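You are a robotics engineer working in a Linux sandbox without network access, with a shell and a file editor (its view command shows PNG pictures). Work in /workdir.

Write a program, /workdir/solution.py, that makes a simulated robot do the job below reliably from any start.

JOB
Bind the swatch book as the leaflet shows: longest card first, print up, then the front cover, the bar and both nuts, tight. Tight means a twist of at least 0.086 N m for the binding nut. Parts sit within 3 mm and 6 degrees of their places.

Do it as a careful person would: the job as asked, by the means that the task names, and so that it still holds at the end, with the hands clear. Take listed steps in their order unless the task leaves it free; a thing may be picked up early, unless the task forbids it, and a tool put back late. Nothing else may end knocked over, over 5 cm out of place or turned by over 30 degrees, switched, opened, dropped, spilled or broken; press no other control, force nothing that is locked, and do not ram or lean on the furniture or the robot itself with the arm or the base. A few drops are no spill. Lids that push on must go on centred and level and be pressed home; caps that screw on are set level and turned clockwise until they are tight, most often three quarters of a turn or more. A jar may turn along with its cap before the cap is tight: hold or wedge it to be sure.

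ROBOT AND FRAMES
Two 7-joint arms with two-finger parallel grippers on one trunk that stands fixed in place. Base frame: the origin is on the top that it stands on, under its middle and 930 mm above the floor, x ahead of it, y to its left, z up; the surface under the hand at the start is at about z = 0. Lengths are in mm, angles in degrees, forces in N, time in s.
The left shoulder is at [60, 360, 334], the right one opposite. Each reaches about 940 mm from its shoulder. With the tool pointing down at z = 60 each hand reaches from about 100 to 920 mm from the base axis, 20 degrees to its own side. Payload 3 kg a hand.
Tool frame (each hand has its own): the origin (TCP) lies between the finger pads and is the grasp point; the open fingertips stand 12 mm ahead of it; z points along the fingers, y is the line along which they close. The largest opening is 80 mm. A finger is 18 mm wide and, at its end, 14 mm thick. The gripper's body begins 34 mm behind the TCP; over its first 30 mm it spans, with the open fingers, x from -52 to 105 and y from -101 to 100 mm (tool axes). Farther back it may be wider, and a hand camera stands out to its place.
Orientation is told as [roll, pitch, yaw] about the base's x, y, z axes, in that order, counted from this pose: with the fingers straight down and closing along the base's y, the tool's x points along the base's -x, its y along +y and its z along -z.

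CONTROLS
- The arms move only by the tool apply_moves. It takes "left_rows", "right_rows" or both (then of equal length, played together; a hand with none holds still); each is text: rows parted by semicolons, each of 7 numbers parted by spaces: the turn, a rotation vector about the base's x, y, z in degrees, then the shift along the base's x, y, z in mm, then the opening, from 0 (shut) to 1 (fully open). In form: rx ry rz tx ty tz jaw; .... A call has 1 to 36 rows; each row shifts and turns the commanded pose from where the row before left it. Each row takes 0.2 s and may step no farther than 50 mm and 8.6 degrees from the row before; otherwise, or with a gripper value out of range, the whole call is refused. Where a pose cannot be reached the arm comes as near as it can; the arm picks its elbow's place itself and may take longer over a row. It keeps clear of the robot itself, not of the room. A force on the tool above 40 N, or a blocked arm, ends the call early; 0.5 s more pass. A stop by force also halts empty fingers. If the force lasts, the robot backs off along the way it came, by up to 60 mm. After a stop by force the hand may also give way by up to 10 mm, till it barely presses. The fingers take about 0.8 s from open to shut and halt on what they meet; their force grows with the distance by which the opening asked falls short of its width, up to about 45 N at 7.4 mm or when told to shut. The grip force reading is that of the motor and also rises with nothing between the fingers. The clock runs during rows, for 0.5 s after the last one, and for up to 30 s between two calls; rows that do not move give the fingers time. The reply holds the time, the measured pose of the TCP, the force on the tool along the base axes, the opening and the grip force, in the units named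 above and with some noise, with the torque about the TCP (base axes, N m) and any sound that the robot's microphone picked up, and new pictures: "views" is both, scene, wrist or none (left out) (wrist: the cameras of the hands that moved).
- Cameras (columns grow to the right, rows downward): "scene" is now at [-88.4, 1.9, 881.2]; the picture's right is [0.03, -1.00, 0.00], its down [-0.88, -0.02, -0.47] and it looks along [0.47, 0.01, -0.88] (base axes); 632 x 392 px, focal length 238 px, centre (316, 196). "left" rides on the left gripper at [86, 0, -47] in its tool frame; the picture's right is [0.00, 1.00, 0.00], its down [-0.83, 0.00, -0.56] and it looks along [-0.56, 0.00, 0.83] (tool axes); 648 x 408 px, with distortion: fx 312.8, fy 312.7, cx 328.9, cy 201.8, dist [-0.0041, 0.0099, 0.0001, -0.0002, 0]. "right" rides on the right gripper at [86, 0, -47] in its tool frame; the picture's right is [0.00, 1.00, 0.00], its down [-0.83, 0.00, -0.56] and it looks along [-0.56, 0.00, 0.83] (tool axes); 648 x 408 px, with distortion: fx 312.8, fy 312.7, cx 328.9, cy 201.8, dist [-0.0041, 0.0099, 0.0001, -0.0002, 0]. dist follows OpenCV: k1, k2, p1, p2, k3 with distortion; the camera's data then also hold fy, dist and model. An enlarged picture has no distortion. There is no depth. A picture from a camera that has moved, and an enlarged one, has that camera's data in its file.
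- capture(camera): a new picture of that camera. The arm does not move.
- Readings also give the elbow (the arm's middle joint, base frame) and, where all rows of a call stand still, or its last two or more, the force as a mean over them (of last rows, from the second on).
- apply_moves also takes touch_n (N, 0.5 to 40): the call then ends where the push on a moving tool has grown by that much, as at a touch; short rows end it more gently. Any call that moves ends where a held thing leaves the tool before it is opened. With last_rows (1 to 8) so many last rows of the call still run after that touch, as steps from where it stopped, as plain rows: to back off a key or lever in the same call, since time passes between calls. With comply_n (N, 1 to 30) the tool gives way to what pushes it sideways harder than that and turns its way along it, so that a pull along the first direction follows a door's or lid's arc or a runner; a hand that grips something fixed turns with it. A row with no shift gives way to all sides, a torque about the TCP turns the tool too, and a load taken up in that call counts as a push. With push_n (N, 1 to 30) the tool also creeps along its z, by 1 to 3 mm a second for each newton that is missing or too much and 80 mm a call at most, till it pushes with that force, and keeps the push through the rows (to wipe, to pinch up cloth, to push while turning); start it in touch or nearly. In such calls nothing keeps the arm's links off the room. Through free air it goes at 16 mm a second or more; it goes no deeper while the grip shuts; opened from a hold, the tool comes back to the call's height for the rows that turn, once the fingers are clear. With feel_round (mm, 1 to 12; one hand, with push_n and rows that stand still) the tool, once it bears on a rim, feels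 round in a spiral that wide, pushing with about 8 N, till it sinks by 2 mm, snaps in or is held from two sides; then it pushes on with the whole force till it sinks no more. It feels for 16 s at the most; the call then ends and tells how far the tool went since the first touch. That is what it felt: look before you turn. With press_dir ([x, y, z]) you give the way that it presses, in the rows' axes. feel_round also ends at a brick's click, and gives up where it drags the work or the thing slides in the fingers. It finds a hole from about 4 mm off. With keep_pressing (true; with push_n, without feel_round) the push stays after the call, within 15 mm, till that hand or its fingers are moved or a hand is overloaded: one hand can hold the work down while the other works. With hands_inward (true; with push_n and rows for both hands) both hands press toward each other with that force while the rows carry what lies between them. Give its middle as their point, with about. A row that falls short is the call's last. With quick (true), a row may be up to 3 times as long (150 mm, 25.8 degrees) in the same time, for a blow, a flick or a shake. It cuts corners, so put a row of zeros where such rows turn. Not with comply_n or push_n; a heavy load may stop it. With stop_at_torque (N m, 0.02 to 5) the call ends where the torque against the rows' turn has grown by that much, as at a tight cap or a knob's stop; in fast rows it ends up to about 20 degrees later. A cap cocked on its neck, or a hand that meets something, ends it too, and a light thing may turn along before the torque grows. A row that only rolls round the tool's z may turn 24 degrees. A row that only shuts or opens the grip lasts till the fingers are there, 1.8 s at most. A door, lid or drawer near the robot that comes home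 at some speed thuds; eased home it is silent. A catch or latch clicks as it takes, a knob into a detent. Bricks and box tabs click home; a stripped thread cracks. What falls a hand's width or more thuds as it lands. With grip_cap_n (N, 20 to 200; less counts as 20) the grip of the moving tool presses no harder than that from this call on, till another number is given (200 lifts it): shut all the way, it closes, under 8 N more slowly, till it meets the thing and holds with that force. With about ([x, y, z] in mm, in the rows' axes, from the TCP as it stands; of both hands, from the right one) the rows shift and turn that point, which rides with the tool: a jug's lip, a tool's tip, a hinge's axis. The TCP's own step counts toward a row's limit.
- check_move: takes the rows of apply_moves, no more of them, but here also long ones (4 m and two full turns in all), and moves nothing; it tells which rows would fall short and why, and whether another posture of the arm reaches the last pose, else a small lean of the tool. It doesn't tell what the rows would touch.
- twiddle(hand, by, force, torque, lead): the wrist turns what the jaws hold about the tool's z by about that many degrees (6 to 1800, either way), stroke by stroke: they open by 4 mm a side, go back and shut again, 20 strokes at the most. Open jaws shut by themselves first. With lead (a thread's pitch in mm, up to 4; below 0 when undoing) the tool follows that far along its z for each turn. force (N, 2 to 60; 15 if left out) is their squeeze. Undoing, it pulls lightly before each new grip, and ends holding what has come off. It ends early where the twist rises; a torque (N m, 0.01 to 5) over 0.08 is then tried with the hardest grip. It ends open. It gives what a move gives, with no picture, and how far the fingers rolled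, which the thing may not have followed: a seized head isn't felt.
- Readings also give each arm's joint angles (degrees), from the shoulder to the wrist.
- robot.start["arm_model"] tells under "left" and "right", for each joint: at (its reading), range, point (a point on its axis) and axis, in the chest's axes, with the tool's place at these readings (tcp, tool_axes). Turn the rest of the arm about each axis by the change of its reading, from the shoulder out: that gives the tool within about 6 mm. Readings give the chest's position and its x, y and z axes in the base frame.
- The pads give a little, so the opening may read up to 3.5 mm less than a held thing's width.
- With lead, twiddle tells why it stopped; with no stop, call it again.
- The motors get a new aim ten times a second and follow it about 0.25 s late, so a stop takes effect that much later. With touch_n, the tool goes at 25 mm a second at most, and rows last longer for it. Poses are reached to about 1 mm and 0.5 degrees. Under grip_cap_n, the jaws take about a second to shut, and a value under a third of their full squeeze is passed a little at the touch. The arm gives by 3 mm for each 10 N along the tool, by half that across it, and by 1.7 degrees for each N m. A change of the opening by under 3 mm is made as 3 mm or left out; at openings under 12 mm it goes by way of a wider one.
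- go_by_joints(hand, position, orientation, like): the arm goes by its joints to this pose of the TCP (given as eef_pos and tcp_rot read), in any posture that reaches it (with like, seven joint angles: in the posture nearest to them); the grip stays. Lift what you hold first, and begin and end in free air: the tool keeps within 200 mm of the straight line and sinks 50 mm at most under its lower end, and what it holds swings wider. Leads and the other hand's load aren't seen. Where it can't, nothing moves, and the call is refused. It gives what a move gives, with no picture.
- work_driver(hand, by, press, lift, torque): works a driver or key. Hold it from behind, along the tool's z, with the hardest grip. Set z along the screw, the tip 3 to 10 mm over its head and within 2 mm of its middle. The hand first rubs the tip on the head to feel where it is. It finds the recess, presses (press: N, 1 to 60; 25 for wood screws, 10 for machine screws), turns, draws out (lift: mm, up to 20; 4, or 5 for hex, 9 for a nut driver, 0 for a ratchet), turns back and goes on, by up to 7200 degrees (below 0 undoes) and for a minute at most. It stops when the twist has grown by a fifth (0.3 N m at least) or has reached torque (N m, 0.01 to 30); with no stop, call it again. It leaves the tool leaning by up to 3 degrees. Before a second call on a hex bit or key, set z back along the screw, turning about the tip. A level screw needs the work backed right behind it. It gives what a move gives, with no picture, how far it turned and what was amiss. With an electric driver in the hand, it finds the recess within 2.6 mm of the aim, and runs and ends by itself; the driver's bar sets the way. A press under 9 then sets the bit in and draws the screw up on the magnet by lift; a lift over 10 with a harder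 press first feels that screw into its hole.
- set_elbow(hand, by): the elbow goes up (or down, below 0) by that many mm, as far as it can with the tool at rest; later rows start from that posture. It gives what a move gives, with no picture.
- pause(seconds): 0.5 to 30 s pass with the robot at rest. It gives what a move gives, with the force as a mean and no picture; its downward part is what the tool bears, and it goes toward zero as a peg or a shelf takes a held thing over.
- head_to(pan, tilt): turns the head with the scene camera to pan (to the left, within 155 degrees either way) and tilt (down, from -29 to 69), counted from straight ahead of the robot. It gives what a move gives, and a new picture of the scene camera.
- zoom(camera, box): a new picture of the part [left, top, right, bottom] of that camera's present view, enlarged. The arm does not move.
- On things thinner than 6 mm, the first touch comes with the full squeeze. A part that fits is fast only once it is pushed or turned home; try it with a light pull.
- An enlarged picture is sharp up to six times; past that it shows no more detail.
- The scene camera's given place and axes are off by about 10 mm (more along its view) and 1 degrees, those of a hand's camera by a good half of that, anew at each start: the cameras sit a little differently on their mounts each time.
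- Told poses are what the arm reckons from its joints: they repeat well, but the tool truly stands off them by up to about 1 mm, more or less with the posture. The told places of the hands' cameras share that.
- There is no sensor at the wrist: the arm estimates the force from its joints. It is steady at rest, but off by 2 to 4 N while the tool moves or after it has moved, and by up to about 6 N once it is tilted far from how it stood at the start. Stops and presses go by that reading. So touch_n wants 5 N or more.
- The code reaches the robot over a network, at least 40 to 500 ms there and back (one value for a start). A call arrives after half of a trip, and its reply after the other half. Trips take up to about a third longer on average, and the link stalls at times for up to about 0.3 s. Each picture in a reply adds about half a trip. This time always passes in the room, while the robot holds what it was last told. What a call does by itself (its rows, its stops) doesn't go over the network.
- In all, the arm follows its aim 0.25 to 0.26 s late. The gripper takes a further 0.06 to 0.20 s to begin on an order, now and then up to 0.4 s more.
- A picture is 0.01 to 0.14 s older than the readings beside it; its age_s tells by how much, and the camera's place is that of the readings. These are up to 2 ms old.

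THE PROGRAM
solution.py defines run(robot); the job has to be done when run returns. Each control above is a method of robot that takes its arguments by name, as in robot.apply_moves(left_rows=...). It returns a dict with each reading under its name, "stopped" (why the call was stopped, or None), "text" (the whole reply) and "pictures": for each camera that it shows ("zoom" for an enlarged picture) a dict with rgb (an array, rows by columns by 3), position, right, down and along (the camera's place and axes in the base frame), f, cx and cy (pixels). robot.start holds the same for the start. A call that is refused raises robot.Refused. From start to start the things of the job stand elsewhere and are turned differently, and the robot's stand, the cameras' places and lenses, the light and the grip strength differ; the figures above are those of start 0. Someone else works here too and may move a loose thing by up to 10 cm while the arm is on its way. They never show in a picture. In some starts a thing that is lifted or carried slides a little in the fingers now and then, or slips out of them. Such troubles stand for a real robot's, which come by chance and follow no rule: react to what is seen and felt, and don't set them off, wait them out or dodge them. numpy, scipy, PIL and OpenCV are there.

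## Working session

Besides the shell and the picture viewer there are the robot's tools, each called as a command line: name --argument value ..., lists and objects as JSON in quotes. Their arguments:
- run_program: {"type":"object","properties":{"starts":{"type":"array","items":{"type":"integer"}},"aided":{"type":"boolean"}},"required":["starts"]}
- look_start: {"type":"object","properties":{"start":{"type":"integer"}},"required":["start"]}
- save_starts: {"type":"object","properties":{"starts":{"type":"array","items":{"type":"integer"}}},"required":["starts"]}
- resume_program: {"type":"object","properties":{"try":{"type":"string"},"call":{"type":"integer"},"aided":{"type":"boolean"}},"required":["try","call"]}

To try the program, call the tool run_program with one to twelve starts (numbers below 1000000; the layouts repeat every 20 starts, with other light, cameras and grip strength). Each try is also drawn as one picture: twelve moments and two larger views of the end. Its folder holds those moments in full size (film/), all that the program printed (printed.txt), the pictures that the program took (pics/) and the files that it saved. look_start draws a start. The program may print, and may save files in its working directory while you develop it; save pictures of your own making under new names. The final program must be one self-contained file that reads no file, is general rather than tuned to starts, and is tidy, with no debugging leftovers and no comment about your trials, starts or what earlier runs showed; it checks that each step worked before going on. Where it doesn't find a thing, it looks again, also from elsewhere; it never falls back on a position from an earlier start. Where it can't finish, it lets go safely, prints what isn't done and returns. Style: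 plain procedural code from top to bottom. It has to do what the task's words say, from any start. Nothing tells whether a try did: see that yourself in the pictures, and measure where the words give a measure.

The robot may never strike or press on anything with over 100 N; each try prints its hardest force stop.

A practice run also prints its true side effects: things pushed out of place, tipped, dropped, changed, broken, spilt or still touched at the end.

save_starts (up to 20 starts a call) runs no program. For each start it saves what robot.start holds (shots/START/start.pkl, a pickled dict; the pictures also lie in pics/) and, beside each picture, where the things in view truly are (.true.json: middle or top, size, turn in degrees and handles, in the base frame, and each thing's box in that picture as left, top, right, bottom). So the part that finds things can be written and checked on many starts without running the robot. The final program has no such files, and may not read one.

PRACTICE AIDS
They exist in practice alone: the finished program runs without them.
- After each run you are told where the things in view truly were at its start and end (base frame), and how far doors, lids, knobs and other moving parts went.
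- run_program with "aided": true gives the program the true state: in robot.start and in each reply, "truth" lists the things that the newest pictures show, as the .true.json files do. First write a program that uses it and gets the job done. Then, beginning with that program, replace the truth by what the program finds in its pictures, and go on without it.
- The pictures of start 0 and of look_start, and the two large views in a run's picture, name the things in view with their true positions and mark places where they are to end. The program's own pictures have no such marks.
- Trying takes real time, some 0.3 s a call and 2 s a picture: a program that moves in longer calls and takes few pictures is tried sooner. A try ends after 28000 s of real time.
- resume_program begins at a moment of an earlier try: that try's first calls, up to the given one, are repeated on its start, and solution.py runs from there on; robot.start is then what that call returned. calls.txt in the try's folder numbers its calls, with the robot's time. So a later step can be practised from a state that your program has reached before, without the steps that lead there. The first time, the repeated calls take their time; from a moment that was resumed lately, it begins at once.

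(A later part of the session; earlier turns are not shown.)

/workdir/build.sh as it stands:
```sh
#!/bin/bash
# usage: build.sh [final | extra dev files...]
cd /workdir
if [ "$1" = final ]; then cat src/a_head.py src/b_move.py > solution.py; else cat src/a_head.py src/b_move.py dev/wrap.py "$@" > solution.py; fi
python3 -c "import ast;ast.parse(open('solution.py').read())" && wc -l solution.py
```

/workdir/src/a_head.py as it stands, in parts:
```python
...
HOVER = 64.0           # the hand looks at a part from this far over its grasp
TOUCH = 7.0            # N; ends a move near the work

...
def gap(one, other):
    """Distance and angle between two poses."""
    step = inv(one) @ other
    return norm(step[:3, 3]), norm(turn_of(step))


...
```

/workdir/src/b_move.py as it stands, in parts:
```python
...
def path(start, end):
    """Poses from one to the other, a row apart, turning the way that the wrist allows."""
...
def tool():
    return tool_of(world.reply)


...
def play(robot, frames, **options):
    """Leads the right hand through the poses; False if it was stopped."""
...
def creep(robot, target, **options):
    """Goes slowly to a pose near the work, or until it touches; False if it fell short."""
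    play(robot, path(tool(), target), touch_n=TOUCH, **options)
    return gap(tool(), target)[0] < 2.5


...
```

```bash
cd /workdir; cut -c1-200 runs/014_start40/trace.txt
```

```text
#1 2.9 apply_m 8  [585.9, -195.5, 305.9] [0.0, 0.0, 0.0] F [-1.0, -0.1, -0.3] w 80.0  
#2 6.1 apply_m 12  [319.9, 0.3, 360.0] [0.0, 15.0, 0.0] F [2.4, -3.8, -1.3] w 80.0  
#3 6.9 apply_m 1 {'views': 'wrist'} [320.4, 0.0, 360.0] [0.1, 15.0, 0.0] F [2.5, -3.8, -1.4] w 80.0  
#4 9.1 apply_m 1  [317.6, -33.6, 359.7] [0.2, 15.0, 0.0] F [1.6, 0.5, -0.7] w 80.0  
#5 9.9 apply_m 1 {'views': 'wrist'} [317.2, -33.7, 360.1] [0.1, 15.0, 0.0] F [2.1, 1.0, -1.5] w 80.0  
#6 11.0 apply_m 2  [316.3, 37.4, 359.8] [-0.3, 15.1, -0.1] F [3.5, 0.5, -0.6] w 80.0  
#7 11.8 apply_m 1 {'views': 'wrist'} [316.5, 36.6, 359.5] [-0.1, 15.0, 0.0] F [3.7, 1.0, -0.4] w 80.0  
#8 12.9 apply_m 2  [377.1, 1.3, 360.5] [0.0, 15.1, 0.0] F [1.6, -0.2, -1.6] w 80.0  
#9 13.8 apply_m 1 {'views': 'wrist'} [377.4, 1.4, 360.3] [-0.1, 15.0, 0.0] F [1.6, -0.8, -1.9] w 80.0  
#10 20.7 apply_m 31  [377.0, 1.4, 109.6] [0.2, 0.1, 180.0] F [0.4, -0.1, 1.2] w 80.0  
#11 21.5 apply_m 1 {'views': 'wrist'} [377.1, 1.2, 110.0] [0.1, 0.1, 179.9] F [0.5, 0.0, 1.2] w 80.0  
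#12 24.6 apply_m 12  [377.2, 1.3, 109.5] [-0.2, 0.0, 89.8] F [1.7, 1.9, 0.7] w 80.0  
#13 25.4 apply_m 1 {'views': 'wrist'} [377.2, 1.3, 109.5] [-0.2, 0.0, 90.1] F [1.6, 1.9, 0.7] w 80.0  
#14 28.6 apply_m 12  [376.8, 1.2, 109.4] [-0.1, -0.2, 0.0] F [3.6, -0.6, -1.7] w 80.0  
#15 29.4 apply_m 1 {'views': 'wrist'} [376.9, 1.2, 109.5] [-0.1, -0.2, 0.3] F [3.5, -0.6, -1.7] w 80.0  
    calibrate True (1.2s)
    track back cover [324.8   4.8  15. ] [-0. -0.  0.] T[325.0, 5.0, 34.0] -90.0 0 (0.0s)
    choose_grip [10.  0.  4.] [ 0. -0.  0.] (0.0s)
#16 32.8 apply_m 6  [486.9, -106.5, 90.1] [0.2, 0.2, -0.1] F [1.9, -0.9, 0.2] w 60.0  
#17 33.7 apply_m 1 {'views': 'wrist'} [486.6, -106.2, 90.3] [0.2, 0.1, -0.1] F [2.0, -0.7, 0.1] w 60.0  
    track red card [ 434.7 -106.7   22.2] [ 0.  -0.1 -0. ] T[435.0, -107.0, 21.0] -90.0 0 (0.0s)
    choose_grip [10.  0.  4.] [ 0. -0.  0.] (0.0s)
#18 37.0 apply_m 2 {'touch_n': 7.0} [487.5, -106.4, 26.4] [0.2, 0.1, -0.1] F [0.8, -0.4, 0.9] w 60.0  
#19 37.8 apply_m 1 {'views': 'wrist'} [487.3, -106.6, 26.2] [0.2, 0.1, -0.1] F [0.7, -0.4, 0.9] w 60.0  
    track red card [ 435.3 -106.8   21.8] [ 0.  -0.1 -0. ] T[435.0, -107.0, 21.0] -90.0 0 (0.0s)
#20 39.7 apply_m 1 {'grip_cap_n': 20} [487.4, -106.5, 26.2] [0.2, 0.1, -0.1] F [0.7, -0.3, 1.4] w 47.4  
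#21 42.2 apply_m 2 {'touch_n': 7.0} [487.1, -106.9, 75.8] [0.2, 0.1, -0.1] F [1.6, 0.7, -2.5] w 47.4  
#22 43.6 apply_m 4  [382.5, 5.4, 74.8] [0.1, 0.0, -0.1] F [1.6, -0.9, 0.5] w 47.4  
#23 44.5 apply_m 1 {'views': 'wrist'} [381.5, 5.3, 75.0] [0.2, 0.1, -0.1] F [2.0, -0.1, 0.2] w 47.4  
    track red card [329.4   5.2  70.6] [ 0.  -0.1  0.2] T[329.0, 5.0, 69.0] -90.0 0 (0.0s)
    measure_held [10.1 -0.   4.3] [ 0.2  0.2 -0.3] (0.1s)
#24 45.9 apply_m 1 {'touch_n': 7.0} [382.4, 4.7, 58.7] [0.2, 0.1, -0.1] F [3.2, -0.3, 0.7] w 47.4  
#25 46.7 apply_m 1 {'views': 'wrist'} [382.3, 4.7, 58.7] [0.2, 0.1, -0.1] F [3.2, -0.4, 0.5] w 47.4  
    track red card [330.2   4.5  54.3] [ 0.  -0.1  0.2] T[330.0, 5.0, 53.0] -90.0 0 (0.0s)
    measure_held [10.1  0.   4.4] [ 0.2  0.2 -0.3] (0.1s)
#26 48.7 apply_m 1 {'touch_n': 7.0} [382.2, 4.7, 27.9] [0.2, 0.1, -0.1] F [2.2, 0.7, -0.6] w 47.4  
#27 49.5 apply_m 1 {'views': 'wrist'} [382.1, 4.6, 27.5] [0.2, 0.1, -0.1] F [1.9, 0.6, -0.6] w 47.4  
    track red card [329.5   4.5  23.8] [0.  0.4 0.1] T[330.0, 4.0, 22.0] -90.0 1 (0.0s)
    measure_held [10.6  0.   4.1] [ 0.2 -0.3 -0.2] (0.1s)
#28 50.6 apply_m 1  [382.2, 4.7, 27.5] [-0.3, 0.1, -0.1] F [1.4, 0.6, 0.1] w 60.5  
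    choose_grip [10.   0.   9.5] [ 0. -0.  0.] (0.0s)
#29 52.1 apply_m 4  [381.3, 4.6, 91.6] [0.2, 0.1, -0.1] F [0.9, 0.4, -1.5] w 60.5  
#30 52.9 apply_m 1 {'views': 'wrist'} [381.6, 4.6, 91.6] [0.2, 0.0, -0.1] F [0.9, 0.4, -1.6] w 60.5  
    track red card [330.    4.6  17.5] [ 0.  -0.2  0.2] T[330.0, 5.0, 17.0] -90.0 0 (0.0s)
    place =========== red card True book [371.8   4.8  15. ] [0. 0. 0.] (0.6s)
    choose_grip [10.  0.  4.] [ 0. -0.  0.] (0.0s)
#31 54.7 apply_m 5  [356.9, 195.6, 90.5] [0.0, 0.1, -0.1] F [-0.1, -2.2, 0.6] w 60.5  
#32 55.5 apply_m 1 {'views': 'wrist'} [356.8, 195.4, 90.4] [0.2, 0.0, -0.1] F [0.2, -2.4, 0.1] w 60.5  
    track blue card [309.8 195.   22.1] [ 0. -0. -0.] T[310.0, 195.0, 21.0] -90.0 0 (0.0s)
    choose_grip [10.  0.  4.] [ 0. -0.  0.] (0.0s)
#33 58.8 apply_m 2 {'touch_n': 7.0} [356.8, 195.0, 26.0] [-0.3, 0.1, -0.1] F [2.3, -1.1, 3.2] w 60.5  
#34 59.6 apply_m 1 {'views': 'wrist'} [356.8, 195.0, 26.2] [-0.3, 0.1, -0.1] F [2.3, -1.1, 3.3] w 60.5  
    track blue card [309.9 195.   22. ] [0. 0. 0.] T[310.0, 195.0, 21.0] -90.0 0 (0.0s)
#35 61.3 apply_m 1 {'grip_cap_n': 20} [356.8, 195.0, 26.1] [-0.3, 0.1, -0.1] F [2.3, -1.0, 3.3] w 47.4  
#36 63.5 apply_m 2 {'touch_n': 7.0} [356.9, 195.1, 56.8] [-0.3, 0.1, -0.1] F [1.4, 1.8, 0.1] w 47.4 stopped in row 2 (right hand): the force on the tool changed by as much as was asked; the commanded 
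#37 65.5 apply_m 7  [381.1, 4.2, 75.3] [-0.2, 0.1, -0.1] F [0.5, 0.8, -1.6] w 47.4  
#38 66.3 apply_m 1 {'views': 'wrist'} [381.3, 4.5, 75.1] [-0.3, 0.1, -0.1] F [0.0, 0.5, -1.7] w 47.4  
    track blue card [334.4   4.5  70.9] [ 0.   0.  -0.1] T[334.0, 5.0, 70.0] -90.0 0 (0.0s)
    measure_held [9.9 0.1 4.2] [-0.3  0.1 -0. ] (0.1s)
#39 67.8 apply_m 1 {'touch_n': 7.0} [381.6, 4.3, 57.9] [-0.3, 0.1, -0.1] F [0.7, -1.4, 0.4] w 47.4  
#40 68.6 apply_m 1 {'views': 'wrist'} [381.7, 4.2, 58.1] [-0.3, 0.1, -0.1] F [0.7, -1.4, 0.4] w 47.4  
    track blue card [334.9   4.   54. ] [ 0.9 -0.1 -0. ] T[335.0, 4.0, 53.0] -90.0 0 (0.0s)
    measure_held [9.9 0.3 4. ] [-1.2  0.2 -0.1] (0.1s)
#41 69.9 apply_m 1 {'touch_n': 7.0} [381.7, 4.6, 51.9] [-0.3, 0.1, -0.1] F [-0.5, 0.5, -1.0] w 47.4 stopped in row 1 (right hand): the force on the tool changed by as much as was asked; the commanded 
#42 77.8 apply_m 4 {'push_n': 5, 'feel_round': 2, 'press_dir': [0, 0, -1]} [382.6, 4.0, 30.5] [0.1, 0.0, 0.0] F [1.9, 1.8, 1.7] w 47.4 stopped in row 4 (right hand): it sank and bears again, or is hel
#43 78.6 apply_m 1 {'views': 'wrist'} [382.6, 4.0, 30.5] [0.2, 0.0, 0.0] F [1.9, 1.7, 1.6] w 47.4  
    track blue card [335.7   4.   26.2] [ 0.5 -0.   0.1] T[336.0, 4.0, 25.0] -90.0 0 (0.0s)
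    measure_held [ 9.9 -0.   4.2] [-0.3  0.  -0.1] (0.1s)
#44 79.8 apply_m 1  [382.6, 3.9, 30.4] [0.1, 0.0, 0.0] F [1.9, 0.6, 1.1] w 60.5  
    choose_grip [10.   0.   9.2] [ 0. -0.  0.] (0.0s)
#45 81.2 apply_m 4  [381.5, 4.6, 94.6] [0.1, 0.0, 0.0] F [4.0, -0.2, -0.9] w 60.5  
#46 82.0 apply_m 1 {'views': 'wrist'} [381.7, 4.6, 94.5] [0.2, 0.0, 0.0] F [4.0, -0.2, -0.9] w 60.5  
    track blue card [335.7   4.1  20.5] [ 0.  -0.2  0.1] T[336.0, 4.0, 20.0] -90.0 0 (0.0s)
    place =========== blue card True book [372.3   4.5  15. ] [0. 0. 0.] (0.7s)
```

```bash
cd /workdir && python3 - <<'EOF'
s=open('src/b_move.py').read()
s=s.replace('''    """Goes slowly to a pose near the work, or until it touches; False if it fell short."""
    play(robot, path(tool(), target), touch_n=TOUCH, **options)
    return gap(tool(), target)[0] < 2.5
''','''    """Goes slowly to a pose near the work; False if it is held up twice, as one stop may be noise."""
    for _ in range(2):
        play(robot, path(tool(), target), touch_n=TOUCH, **options)
        if gap(tool(), target)[0] < 2:
            return True
    return False
''')
open('src/b_move.py','w').write(s)
s=open('src/a_head.py').read()
s=s.replace("TOUCH = 7.0 ","TOUCH = 8.0 ")
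open('src/a_head.py','w').write(s)
EOF
./build.sh
```

```text
939 solution.py
```

run_program --starts '[41,42,43,44]' --aided true

```text
start 41: the program ran to its end; ended at 682 s after 233 calls; force stops 0; side effects: none; picture: runs/015_start41/film.png
truly, at the start (base frame, mm): back cover middle [325.0, -45.0, 34.0], turned -90.0 degrees; red sample card middle [435.0, -157.0, 21.0], turned -90.0 degrees; blue sample card middle [310.0, 145.0, 21.0], turned -90.0 degrees; green sample card middle [305.0, -235.0, 21.0], turned -90.0 degrees; white sample card middle [450.0, 67.0, 21.0], turned -90.0 degrees; purple sample card middle [295.0, 67.0, 21.0], turned -90.0 degrees; orange sample card middle [460.0, -235.0, 21.0], turned -90.0 degrees; yellow sample card middle [465.0, 145.0, 21.0], turned -90.0 degrees; front cover middle [280.0, -157.0, 21.0], turned -90.0 degrees; binding bar middle [450.0, -45.0, 15.0], turned 0.0 degrees; binding nut middle [505.0, -17.0, 17.0], turned -90.0 degrees; binding nut middle [505.0, -73.0, 17.0], turned -90.0 degrees; sponge middle [510.0, -360.0, 16.0]; printed sheet middle [555.0, 459.0, 113.0], its own corners [[750.0, 266.0, 113.0], [658.0, 714.0, 113.0], [359.0, 652.0, 113.0], [452.0, 205.0, 113.0]], 100% lying open; printed sheet middle [555.0, 463.0, 114.0], its own corners [[749.0, 268.0, 114.0], [660.0, 716.0, 114.0], [361.0, 657.0, 114.0], [450.0, 209.0, 114.0]], 100% lying open; printed sheet middle [555.0, 466.0, 115.0], its own corners [[750.0, 272.0, 115.0], [659.0, 720.0, 114.0], [360.0, 660.0, 114.0], [451.0, 212.0, 114.0]], 100% lying open
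truly, at the end (base frame, mm): back cover middle [325.0, -45.0, 34.0], turned -90.0 degrees; red sample card middle [330.0, -45.0, 16.0], turned -90.0 degrees; blue sample card middle [335.0, -45.0, 19.0], turned -90.0 degrees; green sample card middle [340.0, -44.0, 22.0], turned -89.0 degrees; white sample card middle [345.0, -45.0, 25.0], turned -90.0 degrees; purple sample card middle [350.0, -45.0, 28.0], turned -91.0 degrees; orange sample card middle [355.0, -45.0, 31.0], turned -88.0 degrees; yellow sample card middle [361.0, -45.0, 34.0], turned -90.0 degrees; front cover middle [365.0, -45.0, 37.0], turned -90.0 degrees; binding bar middle [373.0, -45.0, 43.0], turned 90.0 degrees; binding nut middle [348.0, -45.0, 53.0], turned -109.0 degrees; binding nut middle [396.0, -44.0, 53.0], turned -112.0 degrees; beige work board middle [375.0, -45.0, 10.0], turned -90.0 degrees; printed sheet middle [555.0, 489.0, 118.0], its own corners [[750.0, 295.0, 118.0], [659.0, 743.0, 118.0], [360.0, 682.0, 118.0], [451.0, 235.0, 118.0]], 100% lying open; printed sheet middle [555.0, 486.0, 118.0], its own corners [[748.0, 291.0, 118.0], [661.0, 739.0, 118.0], [361.0, 681.0, 118.0], [449.0, 232.0, 118.0]], 100% lying open; printed sheet middle [555.0, 482.0, 117.0], its own corners [[750.0, 288.0, 117.0], [659.0, 736.0, 117.0], [360.0, 676.0, 117.0], [451.0, 228.0, 117.0]], 100% lying open
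The book is bound and both nuts are tight.
calls 233 time 681.7

start 42: the program ran to its end; ended at 703 s after 233 calls; force stops 0; side effects: none; picture: runs/015_start42/film.png
truly, at the start (base frame, mm): back cover middle [325.0, 5.0, 34.0], turned -90.0 degrees; red sample card middle [435.0, -107.0, 21.0], turned -90.0 degrees; blue sample card middle [310.0, 195.0, 21.0], turned -90.0 degrees; green sample card middle [305.0, -185.0, 21.0], turned -90.0 degrees; white sample card middle [450.0, 117.0, 21.0], turned -90.0 degrees; purple sample card middle [295.0, 117.0, 21.0], turned -90.0 degrees; orange sample card middle [460.0, -185.0, 21.0], turned -90.0 degrees; yellow sample card middle [465.0, 195.0, 21.0], turned -90.0 degrees; front cover middle [280.0, -107.0, 21.0], turned -90.0 degrees; binding bar middle [450.0, 5.0, 15.0], turned 0.0 degrees; printed sheet middle [555.0, 509.0, 113.0], its own corners [[751.0, 316.0, 113.0], [658.0, 764.0, 113.0], [359.0, 702.0, 113.0], [452.0, 254.0, 113.0]], 100% lying open; printed sheet middle [555.0, 512.0, 114.0], its own corners [[749.0, 318.0, 114.0], [660.0, 766.0, 114.0], [361.0, 707.0, 114.0], [450.0, 259.0, 114.0]], 100% lying open; printed sheet middle [555.0, 516.0, 115.0], its own corners [[750.0, 322.0, 115.0], [659.0, 770.0, 114.0], [360.0, 710.0, 114.0], [451.0, 262.0, 114.0]], 100% lying open; printed sheet middle [555.0, 519.0, 115.0], its own corners [[748.0, 324.0, 115.0], [661.0, 772.0, 115.0], [362.0, 714.0, 115.0], [449.0, 265.0, 115.0]], 100% lying open; printed sheet bundle middle [556.0, 509.0, 102.0], turned 101.0 degrees; swatch book leaflet middle [684.0, -1.0, 133.0], turned -92.0 degrees
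truly, at the end (base frame, mm): back cover middle [325.0, 5.0, 34.0], turned -90.0 degrees; red sample card middle [330.0, 4.0, 16.0], turned -90.0 degrees; blue sample card middle [335.0, 5.0, 19.0], turned -90.0 degrees; green sample card middle [340.0, 4.0, 22.0], turned -90.0 degrees; white sample card middle [345.0, 4.0, 25.0], turned -89.0 degrees; purple sample card middle [350.0, 4.0, 28.0], turned -90.0 degrees; orange sample card middle [355.0, 4.0, 31.0], turned -90.0 degrees; yellow sample card middle [360.0, 5.0, 34.0], turned -90.0 degrees; front cover middle [365.0, 4.0, 37.0], turned -90.0 degrees; binding bar middle [372.0, 4.0, 43.0], turned 90.0 degrees; binding nut middle [348.0, 5.0, 53.0], turned -89.0 degrees; binding nut middle [396.0, 5.0, 53.0], turned -111.0 degrees; beige work board middle [375.0, 5.0, 10.0], turned -90.0 degrees; printed sheet middle [555.0, 539.0, 118.0], its own corners [[750.0, 345.0, 118.0], [659.0, 793.0, 118.0], [360.0, 732.0, 118.0], [451.0, 284.0, 118.0]], 100% lying open; printed sheet middle [555.0, 535.0, 118.0], its own corners [[748.0, 340.0, 118.0], [661.0, 789.0, 118.0], [362.0, 731.0, 118.0], [449.0, 282.0, 118.0]], 100% lying open; printed sheet middle [555.0, 532.0, 117.0], its own corners [[750.0, 338.0, 117.0], [659.0, 786.0, 117.0], [360.0, 726.0, 117.0], [451.0, 278.0, 117.0]], 100% lying open
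The book is bound and both nuts are tight.
calls 233 time 702.9

start 43: the program ran to its end; ended at 247 s after 146 calls; force stops 0; side effects: none; picture: runs/015_start43/film.png
truly, at the start (base frame, mm): back cover middle [325.0, 5.0, 34.0], turned -90.0 degrees; red sample card middle [435.0, -107.0, 21.0], turned -90.0 degrees; blue sample card middle [310.0, 195.0, 21.0], turned -90.0 degrees; green sample card middle [305.0, -185.0, 21.0], turned -90.0 degrees; white sample card middle [450.0, 117.0, 21.0], turned -90.0 degrees; purple sample card middle [295.0, 117.0, 21.0], turned -90.0 degrees; orange sample card middle [460.0, -185.0, 21.0], turned -90.0 degrees; yellow sample card middle [465.0, 195.0, 21.0], turned -90.0 degrees; front cover middle [280.0, -107.0, 21.0], turned -90.0 degrees; binding bar middle [450.0, 5.0, 15.0], turned 0.0 degrees; binding nut middle [505.0, 33.0, 17.0], turned -90.0 degrees; binding nut middle [505.0, -23.0, 17.0], turned -90.0 degrees; swatch book leaflet middle [663.0, -27.0, 133.0], turned -91.0 degrees; job card middle [670.0, -320.0, 0.0], its own corners [[708.0, -384.0, 0.0], [708.0, -256.0, 0.0], [632.0, -256.0, 0.0], [632.0, -384.0, 0.0]], 100% lying open; sponge middle [510.0, -310.0, 16.0]; printed sheet middle [555.0, 509.0, 113.0], its own corners [[751.0, 316.0, 113.0], [658.0, 764.0, 113.0], [359.0, 702.0, 113.0], [452.0, 254.0, 113.0]], 100% lying open
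truly, at the end (base frame, mm): back cover middle [325.0, 5.0, 34.0], turned -90.0 degrees; red sample card middle [329.0, 4.0, 17.0], turned -90.0 degrees; blue sample card middle [334.0, 5.0, 20.0], turned -90.0 degrees; green sample card middle [339.0, 4.0, 23.0], turned -90.0 degrees; white sample card middle [450.0, 117.0, 21.0], turned -90.0 degrees; purple sample card middle [295.0, 117.0, 21.0], turned -90.0 degrees; orange sample card middle [460.0, -185.0, 21.0], turned -90.0 degrees; yellow sample card middle [465.0, 195.0, 21.0], turned -90.0 degrees; front cover middle [280.0, -107.0, 21.0], turned -90.0 degrees; binding bar middle [450.0, 5.0, 15.0], turned 0.0 degrees; binding nut middle [505.0, 33.0, 17.0], turned -90.0 degrees; binding nut middle [505.0, -23.0, 17.0], turned -90.0 degrees; beige work board middle [375.0, 5.0, 10.0], turned -90.0 degrees; printed sheet middle [555.0, 539.0, 118.0], its own corners [[750.0, 345.0, 118.0], [659.0, 793.0, 118.0], [360.0, 732.0, 118.0], [451.0, 284.0, 118.0]], 100% lying open; printed sheet middle [555.0, 535.0, 118.0], its own corners [[748.0, 340.0, 118.0], [661.0, 789.0, 118.0], [362.0, 731.0, 118.0], [449.0, 282.0, 118.0]], 100% lying open; printed sheet middle [555.0, 532.0, 117.0], its own corners [[750.0, 338.0, 117.0], [659.0, 786.0, 117.0], [360.0, 726.0, 117.0], [451.0, 278.0, 117.0]], 100% lying open
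Not done: white card, purple card, orange card, yellow card, front cover, bar, outer nut, inner nut
calls 146 time 247.4

start 44: the program ran to its end; ended at 752 s after 262 calls; force stops 0; side effects: none; picture: runs/015_start44/film.png
truly, at the start (base frame, mm): back cover middle [325.0, 55.0, 34.0], turned -90.0 degrees; red sample card middle [435.0, -57.0, 21.0], turned -90.0 degrees; blue sample card middle [310.0, 245.0, 21.0], turned -90.0 degrees; green sample card middle [305.0, -135.0, 21.0], turned -90.0 degrees; white sample card middle [450.0, 167.0, 21.0], turned -90.0 degrees; purple sample card middle [295.0, 167.0, 21.0], turned -90.0 degrees; orange sample card middle [460.0, -135.0, 21.0], turned -90.0 degrees; yellow sample card middle [465.0, 245.0, 21.0], turned -90.0 degrees; front cover middle [280.0, -57.0, 21.0], turned -90.0 degrees; binding bar middle [450.0, 55.0, 15.0], turned 0.0 degrees; binding nut middle [523.0, 75.0, 17.0], turned 78.0 degrees; binding nut middle [505.0, 27.0, 17.0], turned -90.0 degrees; swatch book leaflet middle [671.0, 20.0, 133.0], turned -85.0 degrees; sponge middle [510.0, -260.0, 16.0]; outsize tag pack middle [390.0, -250.0, 18.0], turned 174.0 degrees; printed sheet middle [555.0, 559.0, 113.0], its own corners [[751.0, 366.0, 113.0], [658.0, 814.0, 113.0], [359.0, 752.0, 113.0], [452.0, 304.0, 113.0]], 100% lying open
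truly, at the end (base frame, mm): back cover middle [325.0, 55.0, 34.0], turned -90.0 degrees; red sample card middle [330.0, 55.0, 16.0], turned -90.0 degrees; blue sample card middle [335.0, 55.0, 19.0], turned -90.0 degrees; green sample card middle [340.0, 55.0, 22.0], turned -90.0 degrees; white sample card middle [345.0, 55.0, 25.0], turned -90.0 degrees; purple sample card middle [350.0, 55.0, 28.0], turned -90.0 degrees; orange sample card middle [355.0, 55.0, 31.0], turned -90.0 degrees; yellow sample card middle [360.0, 55.0, 34.0], turned -90.0 degrees; front cover middle [365.0, 55.0, 37.0], turned -90.0 degrees; binding bar middle [372.0, 55.0, 43.0], turned 91.0 degrees; binding nut middle [348.0, 55.0, 53.0], turned 74.0 degrees; binding nut middle [396.0, 55.0, 53.0], turned -115.0 degrees; beige work board middle [375.0, 55.0, 10.0], turned -90.0 degrees; printed sheet middle [555.0, 589.0, 118.0], its own corners [[750.0, 395.0, 118.0], [659.0, 843.0, 118.0], [360.0, 782.0, 118.0], [451.0, 334.0, 118.0]], 100% lying open; printed sheet middle [555.0, 585.0, 118.0], its own corners [[748.0, 390.0, 118.0], [661.0, 839.0, 118.0], [362.0, 781.0, 118.0], [449.0, 332.0, 118.0]], 100% lying open; printed sheet middle [555.0, 582.0, 117.0], its own corners [[750.0, 388.0, 117.0], [659.0, 836.0, 117.0], [360.0, 776.0, 117.0], [451.0, 328.0, 117.0]], 100% lying open
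The book is bound and both nuts are tight.
calls 262 time 752.1
```

```bash
cd /workdir; for s in 41 42 43 44; do echo == $s; grep -c . runs/015_start$s/trace.txt; grep -E 'None|False|hunt|stopped|twiddle|=====' runs/015_start$s/trace.txt | cut -c1-170 | sed 's/(right hand)//; s/the force on the tool changed by as much as was asked.*/TOUCH/' | head -60; done
```

```text
== 41
386
#24 45.6 apply_m 1 {'touch_n': 8.0} [380.9, -43.9, 63.5] [-0.1, -0.2, 0.2] F [1.6, 1.7, -1.1] w 47.4 stopped in row 1 : the force on the tool changed by as mu
    place =========== red card True book [371.7 -44.8  15. ] [0.  0.  0.1] (0.6s)
    place =========== blue card True book [371.7 -44.7  15. ] [0.  0.  0.1] (0.5s)
#57 93.4 apply_m 1 {'touch_n': 8.0} [380.8, -44.8, 51.8] [-0.2, 0.5, 0.1] F [1.2, 0.2, 0.1] w 47.3 stopped in row 1 : the force on the tool changed by as much
    place =========== green card True book [371.7 -44.7  15. ] [0.  0.  0.1] (0.5s)
    place =========== white card True book [371.7 -44.7  15. ] [0.  0.  0.1] (0.5s)
    place =========== purple card True book [371.8 -44.7  15. ] [0.  0.  0.1] (0.5s)
#103 158.1 apply_m 1 {'touch_n': 8.0} [381.5, -44.3, 52.7] [-0.2, -0.1, -0.4] F [-0.3, 1.1, -0.1] w 47.4 stopped in row 1 : the force on the tool changed by a
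    place =========== orange card True book [371.9 -44.8  15. ] [0.  0.  0.1] (0.5s)
#119 184.5 apply_m 1 {'touch_n': 8.0} [320.8, -44.7, 50.8] [-0.4, 20.0, -179.4] F [-0.2, -0.6, -0.3] w 47.4 stopped in row 1 : the force on the tool changed b
    place =========== yellow card True book [372.3 -44.8  15. ] [0.  0.  0.1] (0.8s)
    place =========== front cover True book [372.3 -44.8  15. ] [0.  0.  0.1] (0.5s)
    place =========== bar True book [372.3 -44.8  15. ] [0.  0.  0.1] (0.4s)
    place =========== outer nut True book [372.3 -44.8  15. ] [0.  0.  0.1] (0.4s)
#181 335.1 twiddle  {'by': 1800, 'force': 40, 'torque': 0.16, 'lead': 0.8} [396.4, -45.3, 63.1] [-0.9, 0.0, -100.2] F [1.6, 0.7, -0.8] w 31.1  ['fingers rolled: 1000.0']
#185 405.2 twiddle  {'by': 1800, 'force': 40, 'torque': 0.16, 'lead': 0.8} [396.5, -45.4, 60.7] [-0.3, -0.3, -100.6] F [0.1, 0.5, -0.1] w 30.8  ['fingers rolled: 1000.0']
#189 441.9 twiddle  {'by': 1800, 'force': 40, 'torque': 0.16, 'lead': 0.8} [395.9, -44.7, 61.1] [0.1, 0.3, -5.2] F [-0.6, -0.5, -0.1] w 30.8 the twist at the wrist rose t
    tighten =========== outer nut True [396.2 -44.7  57.1] [-0.  -0.   0.1] T[505.0, -17.0, 17.0] -90.0 0 T[396.0, -45.0, 53.0] -167.0 0 (0.7s)
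#201 459.7 apply_m 1 {'touch_n': 8.0} [349.0, -45.3, 71.5] [0.3, 0.2, -30.2] F [-0.5, -0.4, -0.8] w 19.4 stopped in row 1 : the force on the tool changed by a
    place =========== inner nut True book [372.3 -44.8  15. ] [0.  0.  0.1] (0.4s)
#210 534.0 twiddle  {'by': 1800, 'force': 40, 'torque': 0.16, 'lead': 0.8} [348.2, -44.8, 61.8] [0.4, 0.7, -100.3] F [0.5, -0.1, 0.0] w 30.7  ['fingers rolled: 1000.0']
#214 605.0 twiddle  {'by': 1800, 'force': 40, 'torque': 0.16, 'lead': 0.8} [347.6, -45.6, 60.9] [0.2, 0.0, -100.4] F [0.1, -1.3, 0.7] w 31.1  ['fingers rolled: 1000.0']
#218 638.3 twiddle  {'by': 1800, 'force': 40, 'torque': 0.16, 'lead': 0.8} [348.5, -45.0, 60.4] [-0.3, -0.1, 61.1] F [0.3, 0.5, -1.0] w 30.8 the twist at the wrist rose t
    tighten =========== inner nut True [348.2 -45.   58.1] [-0.   0.   0.1] T[348.0, -45.0, 53.0] -103.0 0 T[396.0, -45.0, 53.0] -109.0 0 (1.2s)
#224 658.9 twiddle  {'by': 1800, 'force': 40, 'torque': 0.16, 'lead': 0.8} [396.6, -44.5, 61.0] [0.0, -0.1, -6.8] F [0.2, -1.0, -0.6] w 29.8 the twist at the wrist rose t
    tighten =========== outer nut True [396.2 -44.4  57.8] [0.  0.  0.1] T[348.0, -45.0, 53.0] -102.0 0 T[396.0, -45.0, 53.0] -112.0 0 (0.2s)
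#230 677.9 twiddle  {'by': 1800, 'force': 40, 'torque': 0.16, 'lead': 0.8} [348.1, -44.8, 60.5] [0.0, -0.3, -5.3] F [0.2, -0.6, 0.4] w 29.8 the twist at the wrist rose to
    tighten =========== inner nut True [348.2 -44.6  57.8] [0.  0.  0.1] T[348.0, -45.0, 53.0] -109.0 0 T[396.0, -44.0, 53.0] -112.0 0 (0.2s)
== 42
386
    place =========== red card True book [371.8   5.4  15. ] [0.  0.  0.2] (0.5s)
    place =========== blue card True book [371.8   5.4  15. ] [0.  0.  0.2] (0.5s)
    place =========== green card True book [371.2   5.3  15. ] [0.  0.  0.2] (0.5s)
    place =========== white card True book [371.2   5.3  15. ] [0.  0.  0.2] (0.5s)
#84 139.2 apply_m 1 {'touch_n': 8.0} [381.1, 6.6, 63.9] [-0.1, -0.3, 0.1] F [-0.6, 0.5, 0.6] w 47.5 stopped in row 1 : the force on the tool changed by as muc
#87 142.5 apply_m 1 {'touch_n': 8.0} [381.0, 4.6, 52.0] [0.4, -0.2, 0.6] F [0.7, -0.1, 0.6] w 47.5 stopped in row 1 : the force on the tool changed by as much
    place =========== purple card True book [371.2   5.3  15. ] [0.  0.  0.2] (0.5s)
#103 166.8 apply_m 1 {'touch_n': 8.0} [381.1, 5.9, 52.0] [-0.1, 0.0, 0.0] F [0.2, -0.4, 1.5] w 47.0 stopped in row 1 : the force on the tool changed by as muc
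#104 167.9 apply_m 1 {'touch_n': 8.0} [381.1, 5.8, 52.0] [0.0, 0.0, 0.1] F [-0.5, -0.6, 0.8] w 47.0 stopped in row 1 : the force on the tool changed by as muc
#105 172.1 apply_m 4 {'push_n': 5, 'feel_round': 2, 'press_dir': [0, 0, -1]} [381.5, 5.4, 42.3] [0.0, -0.2, 0.0] F [1.5, -1.6, 2.3] w 47.0 stopped in row 4 : 
    place =========== orange card True book [371.2   5.3  15. ] [0.  0.  0.2] (0.5s)
    place =========== yellow card True book [371.2   5.4  15. ] [0.  0.  0.2] (1.0s)
    place =========== front cover True book [371.3   5.4  15. ] [0.  0.  0.2] (0.6s)
#159 259.9 apply_m 1 {'touch_n': 8.0} [371.5, 5.0, 59.2] [0.0, 10.0, 90.1] F [0.3, -1.2, -0.8] w 71.8 stopped in row 1 : the force on the tool changed by as m
    place =========== bar True book [371.3   5.4  15. ] [0.  0.  0.2] (0.6s)
    place =========== outer nut True book [371.3   5.4  15. ] [0.  0.  0.2] (0.4s)
#182 356.7 twiddle  {'by': 1800, 'force': 40, 'torque': 0.16, 'lead': 0.8} [396.2, 4.7, 64.2] [0.5, 0.7, -90.7] F [0.4, -0.4, 1.3] w 31.2  ['fingers rolled: 990.0']
#186 426.4 twiddle  {'by': 1800, 'force': 40, 'torque': 0.16, 'lead': 0.8} [396.0, 5.8, 61.8] [-0.5, 0.1, -90.8] F [1.0, -0.5, -0.1] w 31.2  ['fingers rolled: 990.0']
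#190 459.8 twiddle  {'by': 1800, 'force': 40, 'torque': 0.16, 'lead': 0.8} [396.0, 5.7, 62.4] [-0.2, -0.3, 51.1] F [0.5, -0.6, 2.0] w 31.2 the twist at the wrist rose to 
    tighten =========== outer nut True [395.3   5.1  58.7] [-0.   0.   0.2] T[525.0, 33.0, 17.0] -70.0 0 T[396.0, 5.0, 53.0] -95.0 0 (0.7s)
    place =========== inner nut True book [371.3   5.4  15. ] [0.  0.  0.2] (0.5s)
#210 553.9 twiddle  {'by': 1800, 'force': 40, 'torque': 0.16, 'lead': 0.8} [348.1, 4.1, 64.1] [-0.6, 0.0, -90.5] F [1.7, 0.0, 0.7] w 29.8  ['fingers rolled: 990.0']
#214 623.5 twiddle  {'by': 1800, 'force': 40, 'torque': 0.16, 'lead': 0.8} [347.8, 4.5, 61.2] [-0.7, 0.3, -90.3] F [0.3, -0.1, 1.1] w 29.8  ['fingers rolled: 990.0']
#218 657.0 twiddle  {'by': 1800, 'force': 40, 'torque': 0.16, 'lead': 0.8} [347.6, 5.3, 61.7] [-0.2, -0.4, 42.7] F [-0.2, -1.4, 1.4] w 29.8 the twist at the wrist rose to
    tighten =========== inner nut True [347.3   5.4  59.1] [0.  0.  0.2] T[348.0, 5.0, 53.0] -92.0 0 T[396.0, 5.0, 53.0] -95.0 0 (0.9s)
#224 677.7 twiddle  {'by': 1800, 'force': 40, 'torque': 0.16, 'lead': 0.8} [395.5, 5.8, 61.4] [0.0, 0.0, -11.0] F [-0.4, 0.3, 1.7] w 31.0 the twist at the wrist rose to t
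    tighten =========== outer nut True [395.4   5.7  59.1] [-0.   0.   0.2] T[348.0, 5.0, 53.0] -92.0 0 T[396.0, 5.0, 53.0] -111.0 0 (0.2s)
#230 698.7 twiddle  {'by': 1800, 'force': 40, 'torque': 0.16, 'lead': 0.8} [347.6, 4.9, 61.0] [-0.2, 0.0, -13.5] F [-0.5, 0.4, 0.3] w 30.7 the twist at the wrist rose to 
    tighten =========== inner nut True [347.4   4.9  59. ] [0.  0.  0.2] T[348.0, 5.0, 53.0] -89.0 0 T[396.0, 5.0, 53.0] -111.0 0 (0.2s)
== 43
236
#26 49.6 apply_m 1 {'touch_n': 8.0} [381.1, 5.6, 52.3] [0.2, 0.0, -0.6] F [0.4, 1.3, 0.3] w 47.3 stopped in row 1 : the force on the tool changed by as much a
    place =========== red card True book [371.7   4.3  15. ] [0. 0. 0.] (0.7s)
    place =========== blue card True book [371.7   4.6  15. ] [0. 0. 0.] (0.7s)
    place =========== green card True book [371.5   4.3  15. ] [0. 0. 0.] (0.7s)
    track white card None T[450.0, 117.0, 21.0] -90.0 0 (0.0s)
    track white card None T[345.0, 5.0, 70.0] -90.0 1 (0.0s)
    measure_held None (0.1s)
    track white card None T[450.0, 117.0, 21.0] -91.0 0 (0.0s)
    track white card None T[450.0, 117.0, 21.0] -91.0 0 (0.0s)
    track white card None T[345.0, 4.0, 69.0] -90.0 1 (0.0s)
    measure_held None (0.1s)
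    track white card None T[345.0, 4.0, 69.0] -90.0 0 (0.0s)
    measure_held None (0.1s)
    track white card None T[345.0, 4.0, 70.0] -90.0 0 (0.0s)
    measure_held None (0.1s)
#120 205.2 apply_m 2 {'touch_n': 8.0} [427.8, 116.3, 24.9] [-0.1, 0.2, -179.5] F [-0.7, 1.1, 0.8] w 47.0 stopped in row 2 : the force on the tool changed by a
    track white card None T[345.0, 5.0, 70.0] -90.0 0 (0.0s)
    measure_held None (0.1s)
    track white card None T[345.0, 5.0, 70.0] -90.0 0 (0.0s)
    measure_held None (0.1s)
    place =========== white card False book [371.5   4.3  15. ] [0. 0. 0.] (2.7s)
== 44
442
    place =========== red card True book [371.9  55.3  15. ] [0.  0.  0.2] (0.5s)
#41 74.0 apply_m 1 {'touch_n': 8.0} [382.1, 55.6, 30.6] [0.0, 0.1, 0.5] F [-0.6, 0.4, 2.0] w 47.0 stopped in row 1 : the force on the tool changed by as much 
    place =========== blue card True book [371.9  55.3  15. ] [0.  0.  0.2] (0.5s)
    place =========== green card True book [372.1  55.3  15. ] [0.  0.  0.2] (0.5s)
    place =========== white card True book [372.1  55.5  15. ] [0.  0.  0.2] (0.5s)
#84 142.2 apply_m 1 {'touch_n': 8.0} [382.9, 55.0, 63.2] [0.1, 0.0, 0.3] F [-0.8, 0.9, -0.2] w 47.0 stopped in row 1 : the force on the tool changed by as muc
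    place =========== purple card True book [372.3  55.5  15. ] [0.  0.  0.2] (0.5s)
    place =========== orange card True book [372.3  55.5  15. ] [0.  0.  0.2] (0.5s)
    place =========== yellow card True book [372.3  55.5  15. ] [0.  0.  0.2] (0.8s)
#141 233.2 apply_m 1 {'touch_n': 8.0} [382.4, 56.0, 52.3] [0.0, 0.0, -0.1] F [-0.4, 0.7, 1.1] w 47.2 stopped in row 1 : the force on the tool changed by as mu
    place =========== front cover True book [372.3  55.5  15. ] [0.  0.  0.2] (0.5s)
#149 245.1 apply_m 2 {'touch_n': 8.0} [450.3, 55.3, 30.9] [-0.2, 10.1, 0.1] F [0.4, 0.5, 1.2] w 80.0 stopped in row 2 : the force on the tool changed by as mu
#150 246.2 apply_m 1 {'touch_n': 8.0} [450.6, 55.4, 30.8] [-0.2, 10.1, 0.1] F [-0.1, 1.1, 1.9] w 80.0 stopped in row 1 : the force on the tool changed by as m
    track bar None T[435.0, 9.0, 15.0] 0.0 0 (0.0s)
    track bar None T[435.0, 9.0, 15.0] 0.0 0 (0.0s)
    hunt bar [434.3   9.5  20.2] [  1.    1.7 -89.2] T[435.0, 9.0, 15.0] 0.0 0 (0.4s)
#164 269.1 apply_m 1 {'touch_n': 8.0} [373.2, 55.3, 59.6] [1.5, -0.9, 91.2] F [-1.6, 0.0, 0.2] w 71.8 stopped in row 1 : the force on the tool changed by as m
    place =========== bar True book [372.3  55.5  15. ] [0.  0.  0.2] (1.1s)
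#179 293.4 apply_m 1 {'touch_n': 8.0} [397.9, 56.2, 70.7] [0.2, -0.2, 3.3] F [-0.9, 0.9, -0.4] w 19.2 stopped in row 1 : the force on the tool changed by as m
    place =========== outer nut True book [372.3  55.5  15. ] [0.  0.  0.2] (0.4s)
#188 366.9 twiddle  {'by': 1800, 'force': 40, 'torque': 0.16, 'lead': 0.8} [395.4, 55.8, 62.1] [0.0, 0.3, -90.4] F [-0.6, -0.6, -0.1] w 30.8  ['fingers rolled: 990.0']
#192 437.2 twiddle  {'by': 1800, 'force': 40, 'torque': 0.16, 'lead': 0.8} [396.3, 54.9, 61.4] [-0.2, 0.4, -90.6] F [-0.2, 0.3, -0.7] w 29.8  ['fingers rolled: 990.0']
#196 470.6 twiddle  {'by': 1800, 'force': 40, 'torque': 0.16, 'lead': 0.8} [396.2, 55.1, 60.9] [-0.2, -0.1, 52.7] F [-1.2, -0.8, 0.6] w 29.8 the twist at the wrist rose t
    tighten =========== outer nut True [396.2  55.1  58.1] [-0.   0.   0.2] T[523.0, 75.0, 17.0] 78.0 0 T[396.0, 55.0, 53.0] -112.0 0 (0.8s)
#224 520.0 apply_m 1 {'touch_n': 8.0} [349.9, 56.0, 71.7] [0.0, 0.3, 25.1] F [-0.4, 0.8, -0.6] w 19.0 stopped in row 1 : the force on the tool changed by as m
#225 521.1 apply_m 1 {'touch_n': 8.0} [349.7, 56.5, 71.4] [0.0, 0.2, 25.1] F [-1.1, 0.5, -0.2] w 19.0 stopped in row 1 : the force on the tool changed by as m
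#226 525.8 apply_m 4 {'push_n': 5, 'feel_round': 2, 'press_dir': [0, 0, -1]} [346.6, 54.1, 65.6] [0.1, 0.0, 25.1] F [0.6, 1.0, 1.6] w 19.0 stopped in row 4 : 
    place =========== inner nut True book [372.3  55.5  15. ] [0.  0.  0.2] (1.5s)
#239 606.0 twiddle  {'by': 1800, 'force': 40, 'torque': 0.16, 'lead': 0.8} [347.9, 54.7, 63.4] [0.3, 0.4, -80.8] F [-1.0, 0.0, -0.7] w 29.8  ['fingers rolled: 980.0']
#243 675.4 twiddle  {'by': 1800, 'force': 40, 'torque': 0.16, 'lead': 0.8} [348.6, 54.6, 61.2] [-0.5, -0.3, -80.2] F [-0.2, 1.1, -0.6] w 30.8  ['fingers rolled: 980.0']
#247 708.4 twiddle  {'by': 1800, 'force': 40, 'torque': 0.16, 'lead': 0.8} [348.2, 55.1, 60.9] [-0.2, 0.0, 9.9] F [-0.9, 0.7, -1.1] w 30.8 the twist at the wrist rose to 
    tighten =========== inner nut True [348.   55.1  58.3] [0.  0.  0.2] T[348.0, 55.0, 53.0] 84.0 0 T[396.0, 55.0, 53.0] -112.0 0 (0.9s)
#253 728.2 twiddle  {'by': 1800, 'force': 40, 'torque': 0.16, 'lead': 0.8} [396.2, 55.7, 59.8] [0.1, -0.3, -10.1] F [-1.1, 0.0, 0.2] w 30.8 the twist at the wrist rose to
    tighten =========== outer nut True [396.1  55.7  57.9] [0.  0.  0.2] T[348.0, 55.0, 53.0] 85.0 0 T[396.0, 55.0, 53.0] -115.0 0 (0.2s)
#259 748.0 twiddle  {'by': 1800, 'force': 40, 'torque': 0.16, 'lead': 0.8} [348.3, 55.4, 61.1] [0.1, 0.0, -3.0] F [0.0, 0.1, -0.8] w 30.8 the twist at the wrist rose to t
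    tighten =========== inner nut True [348.   55.4  57.7] [0.  0.  0.2] T[348.0, 55.0, 53.0] 74.0 0 T[396.0, 55.0, 53.0] -115.0 0 (0.2s)
```

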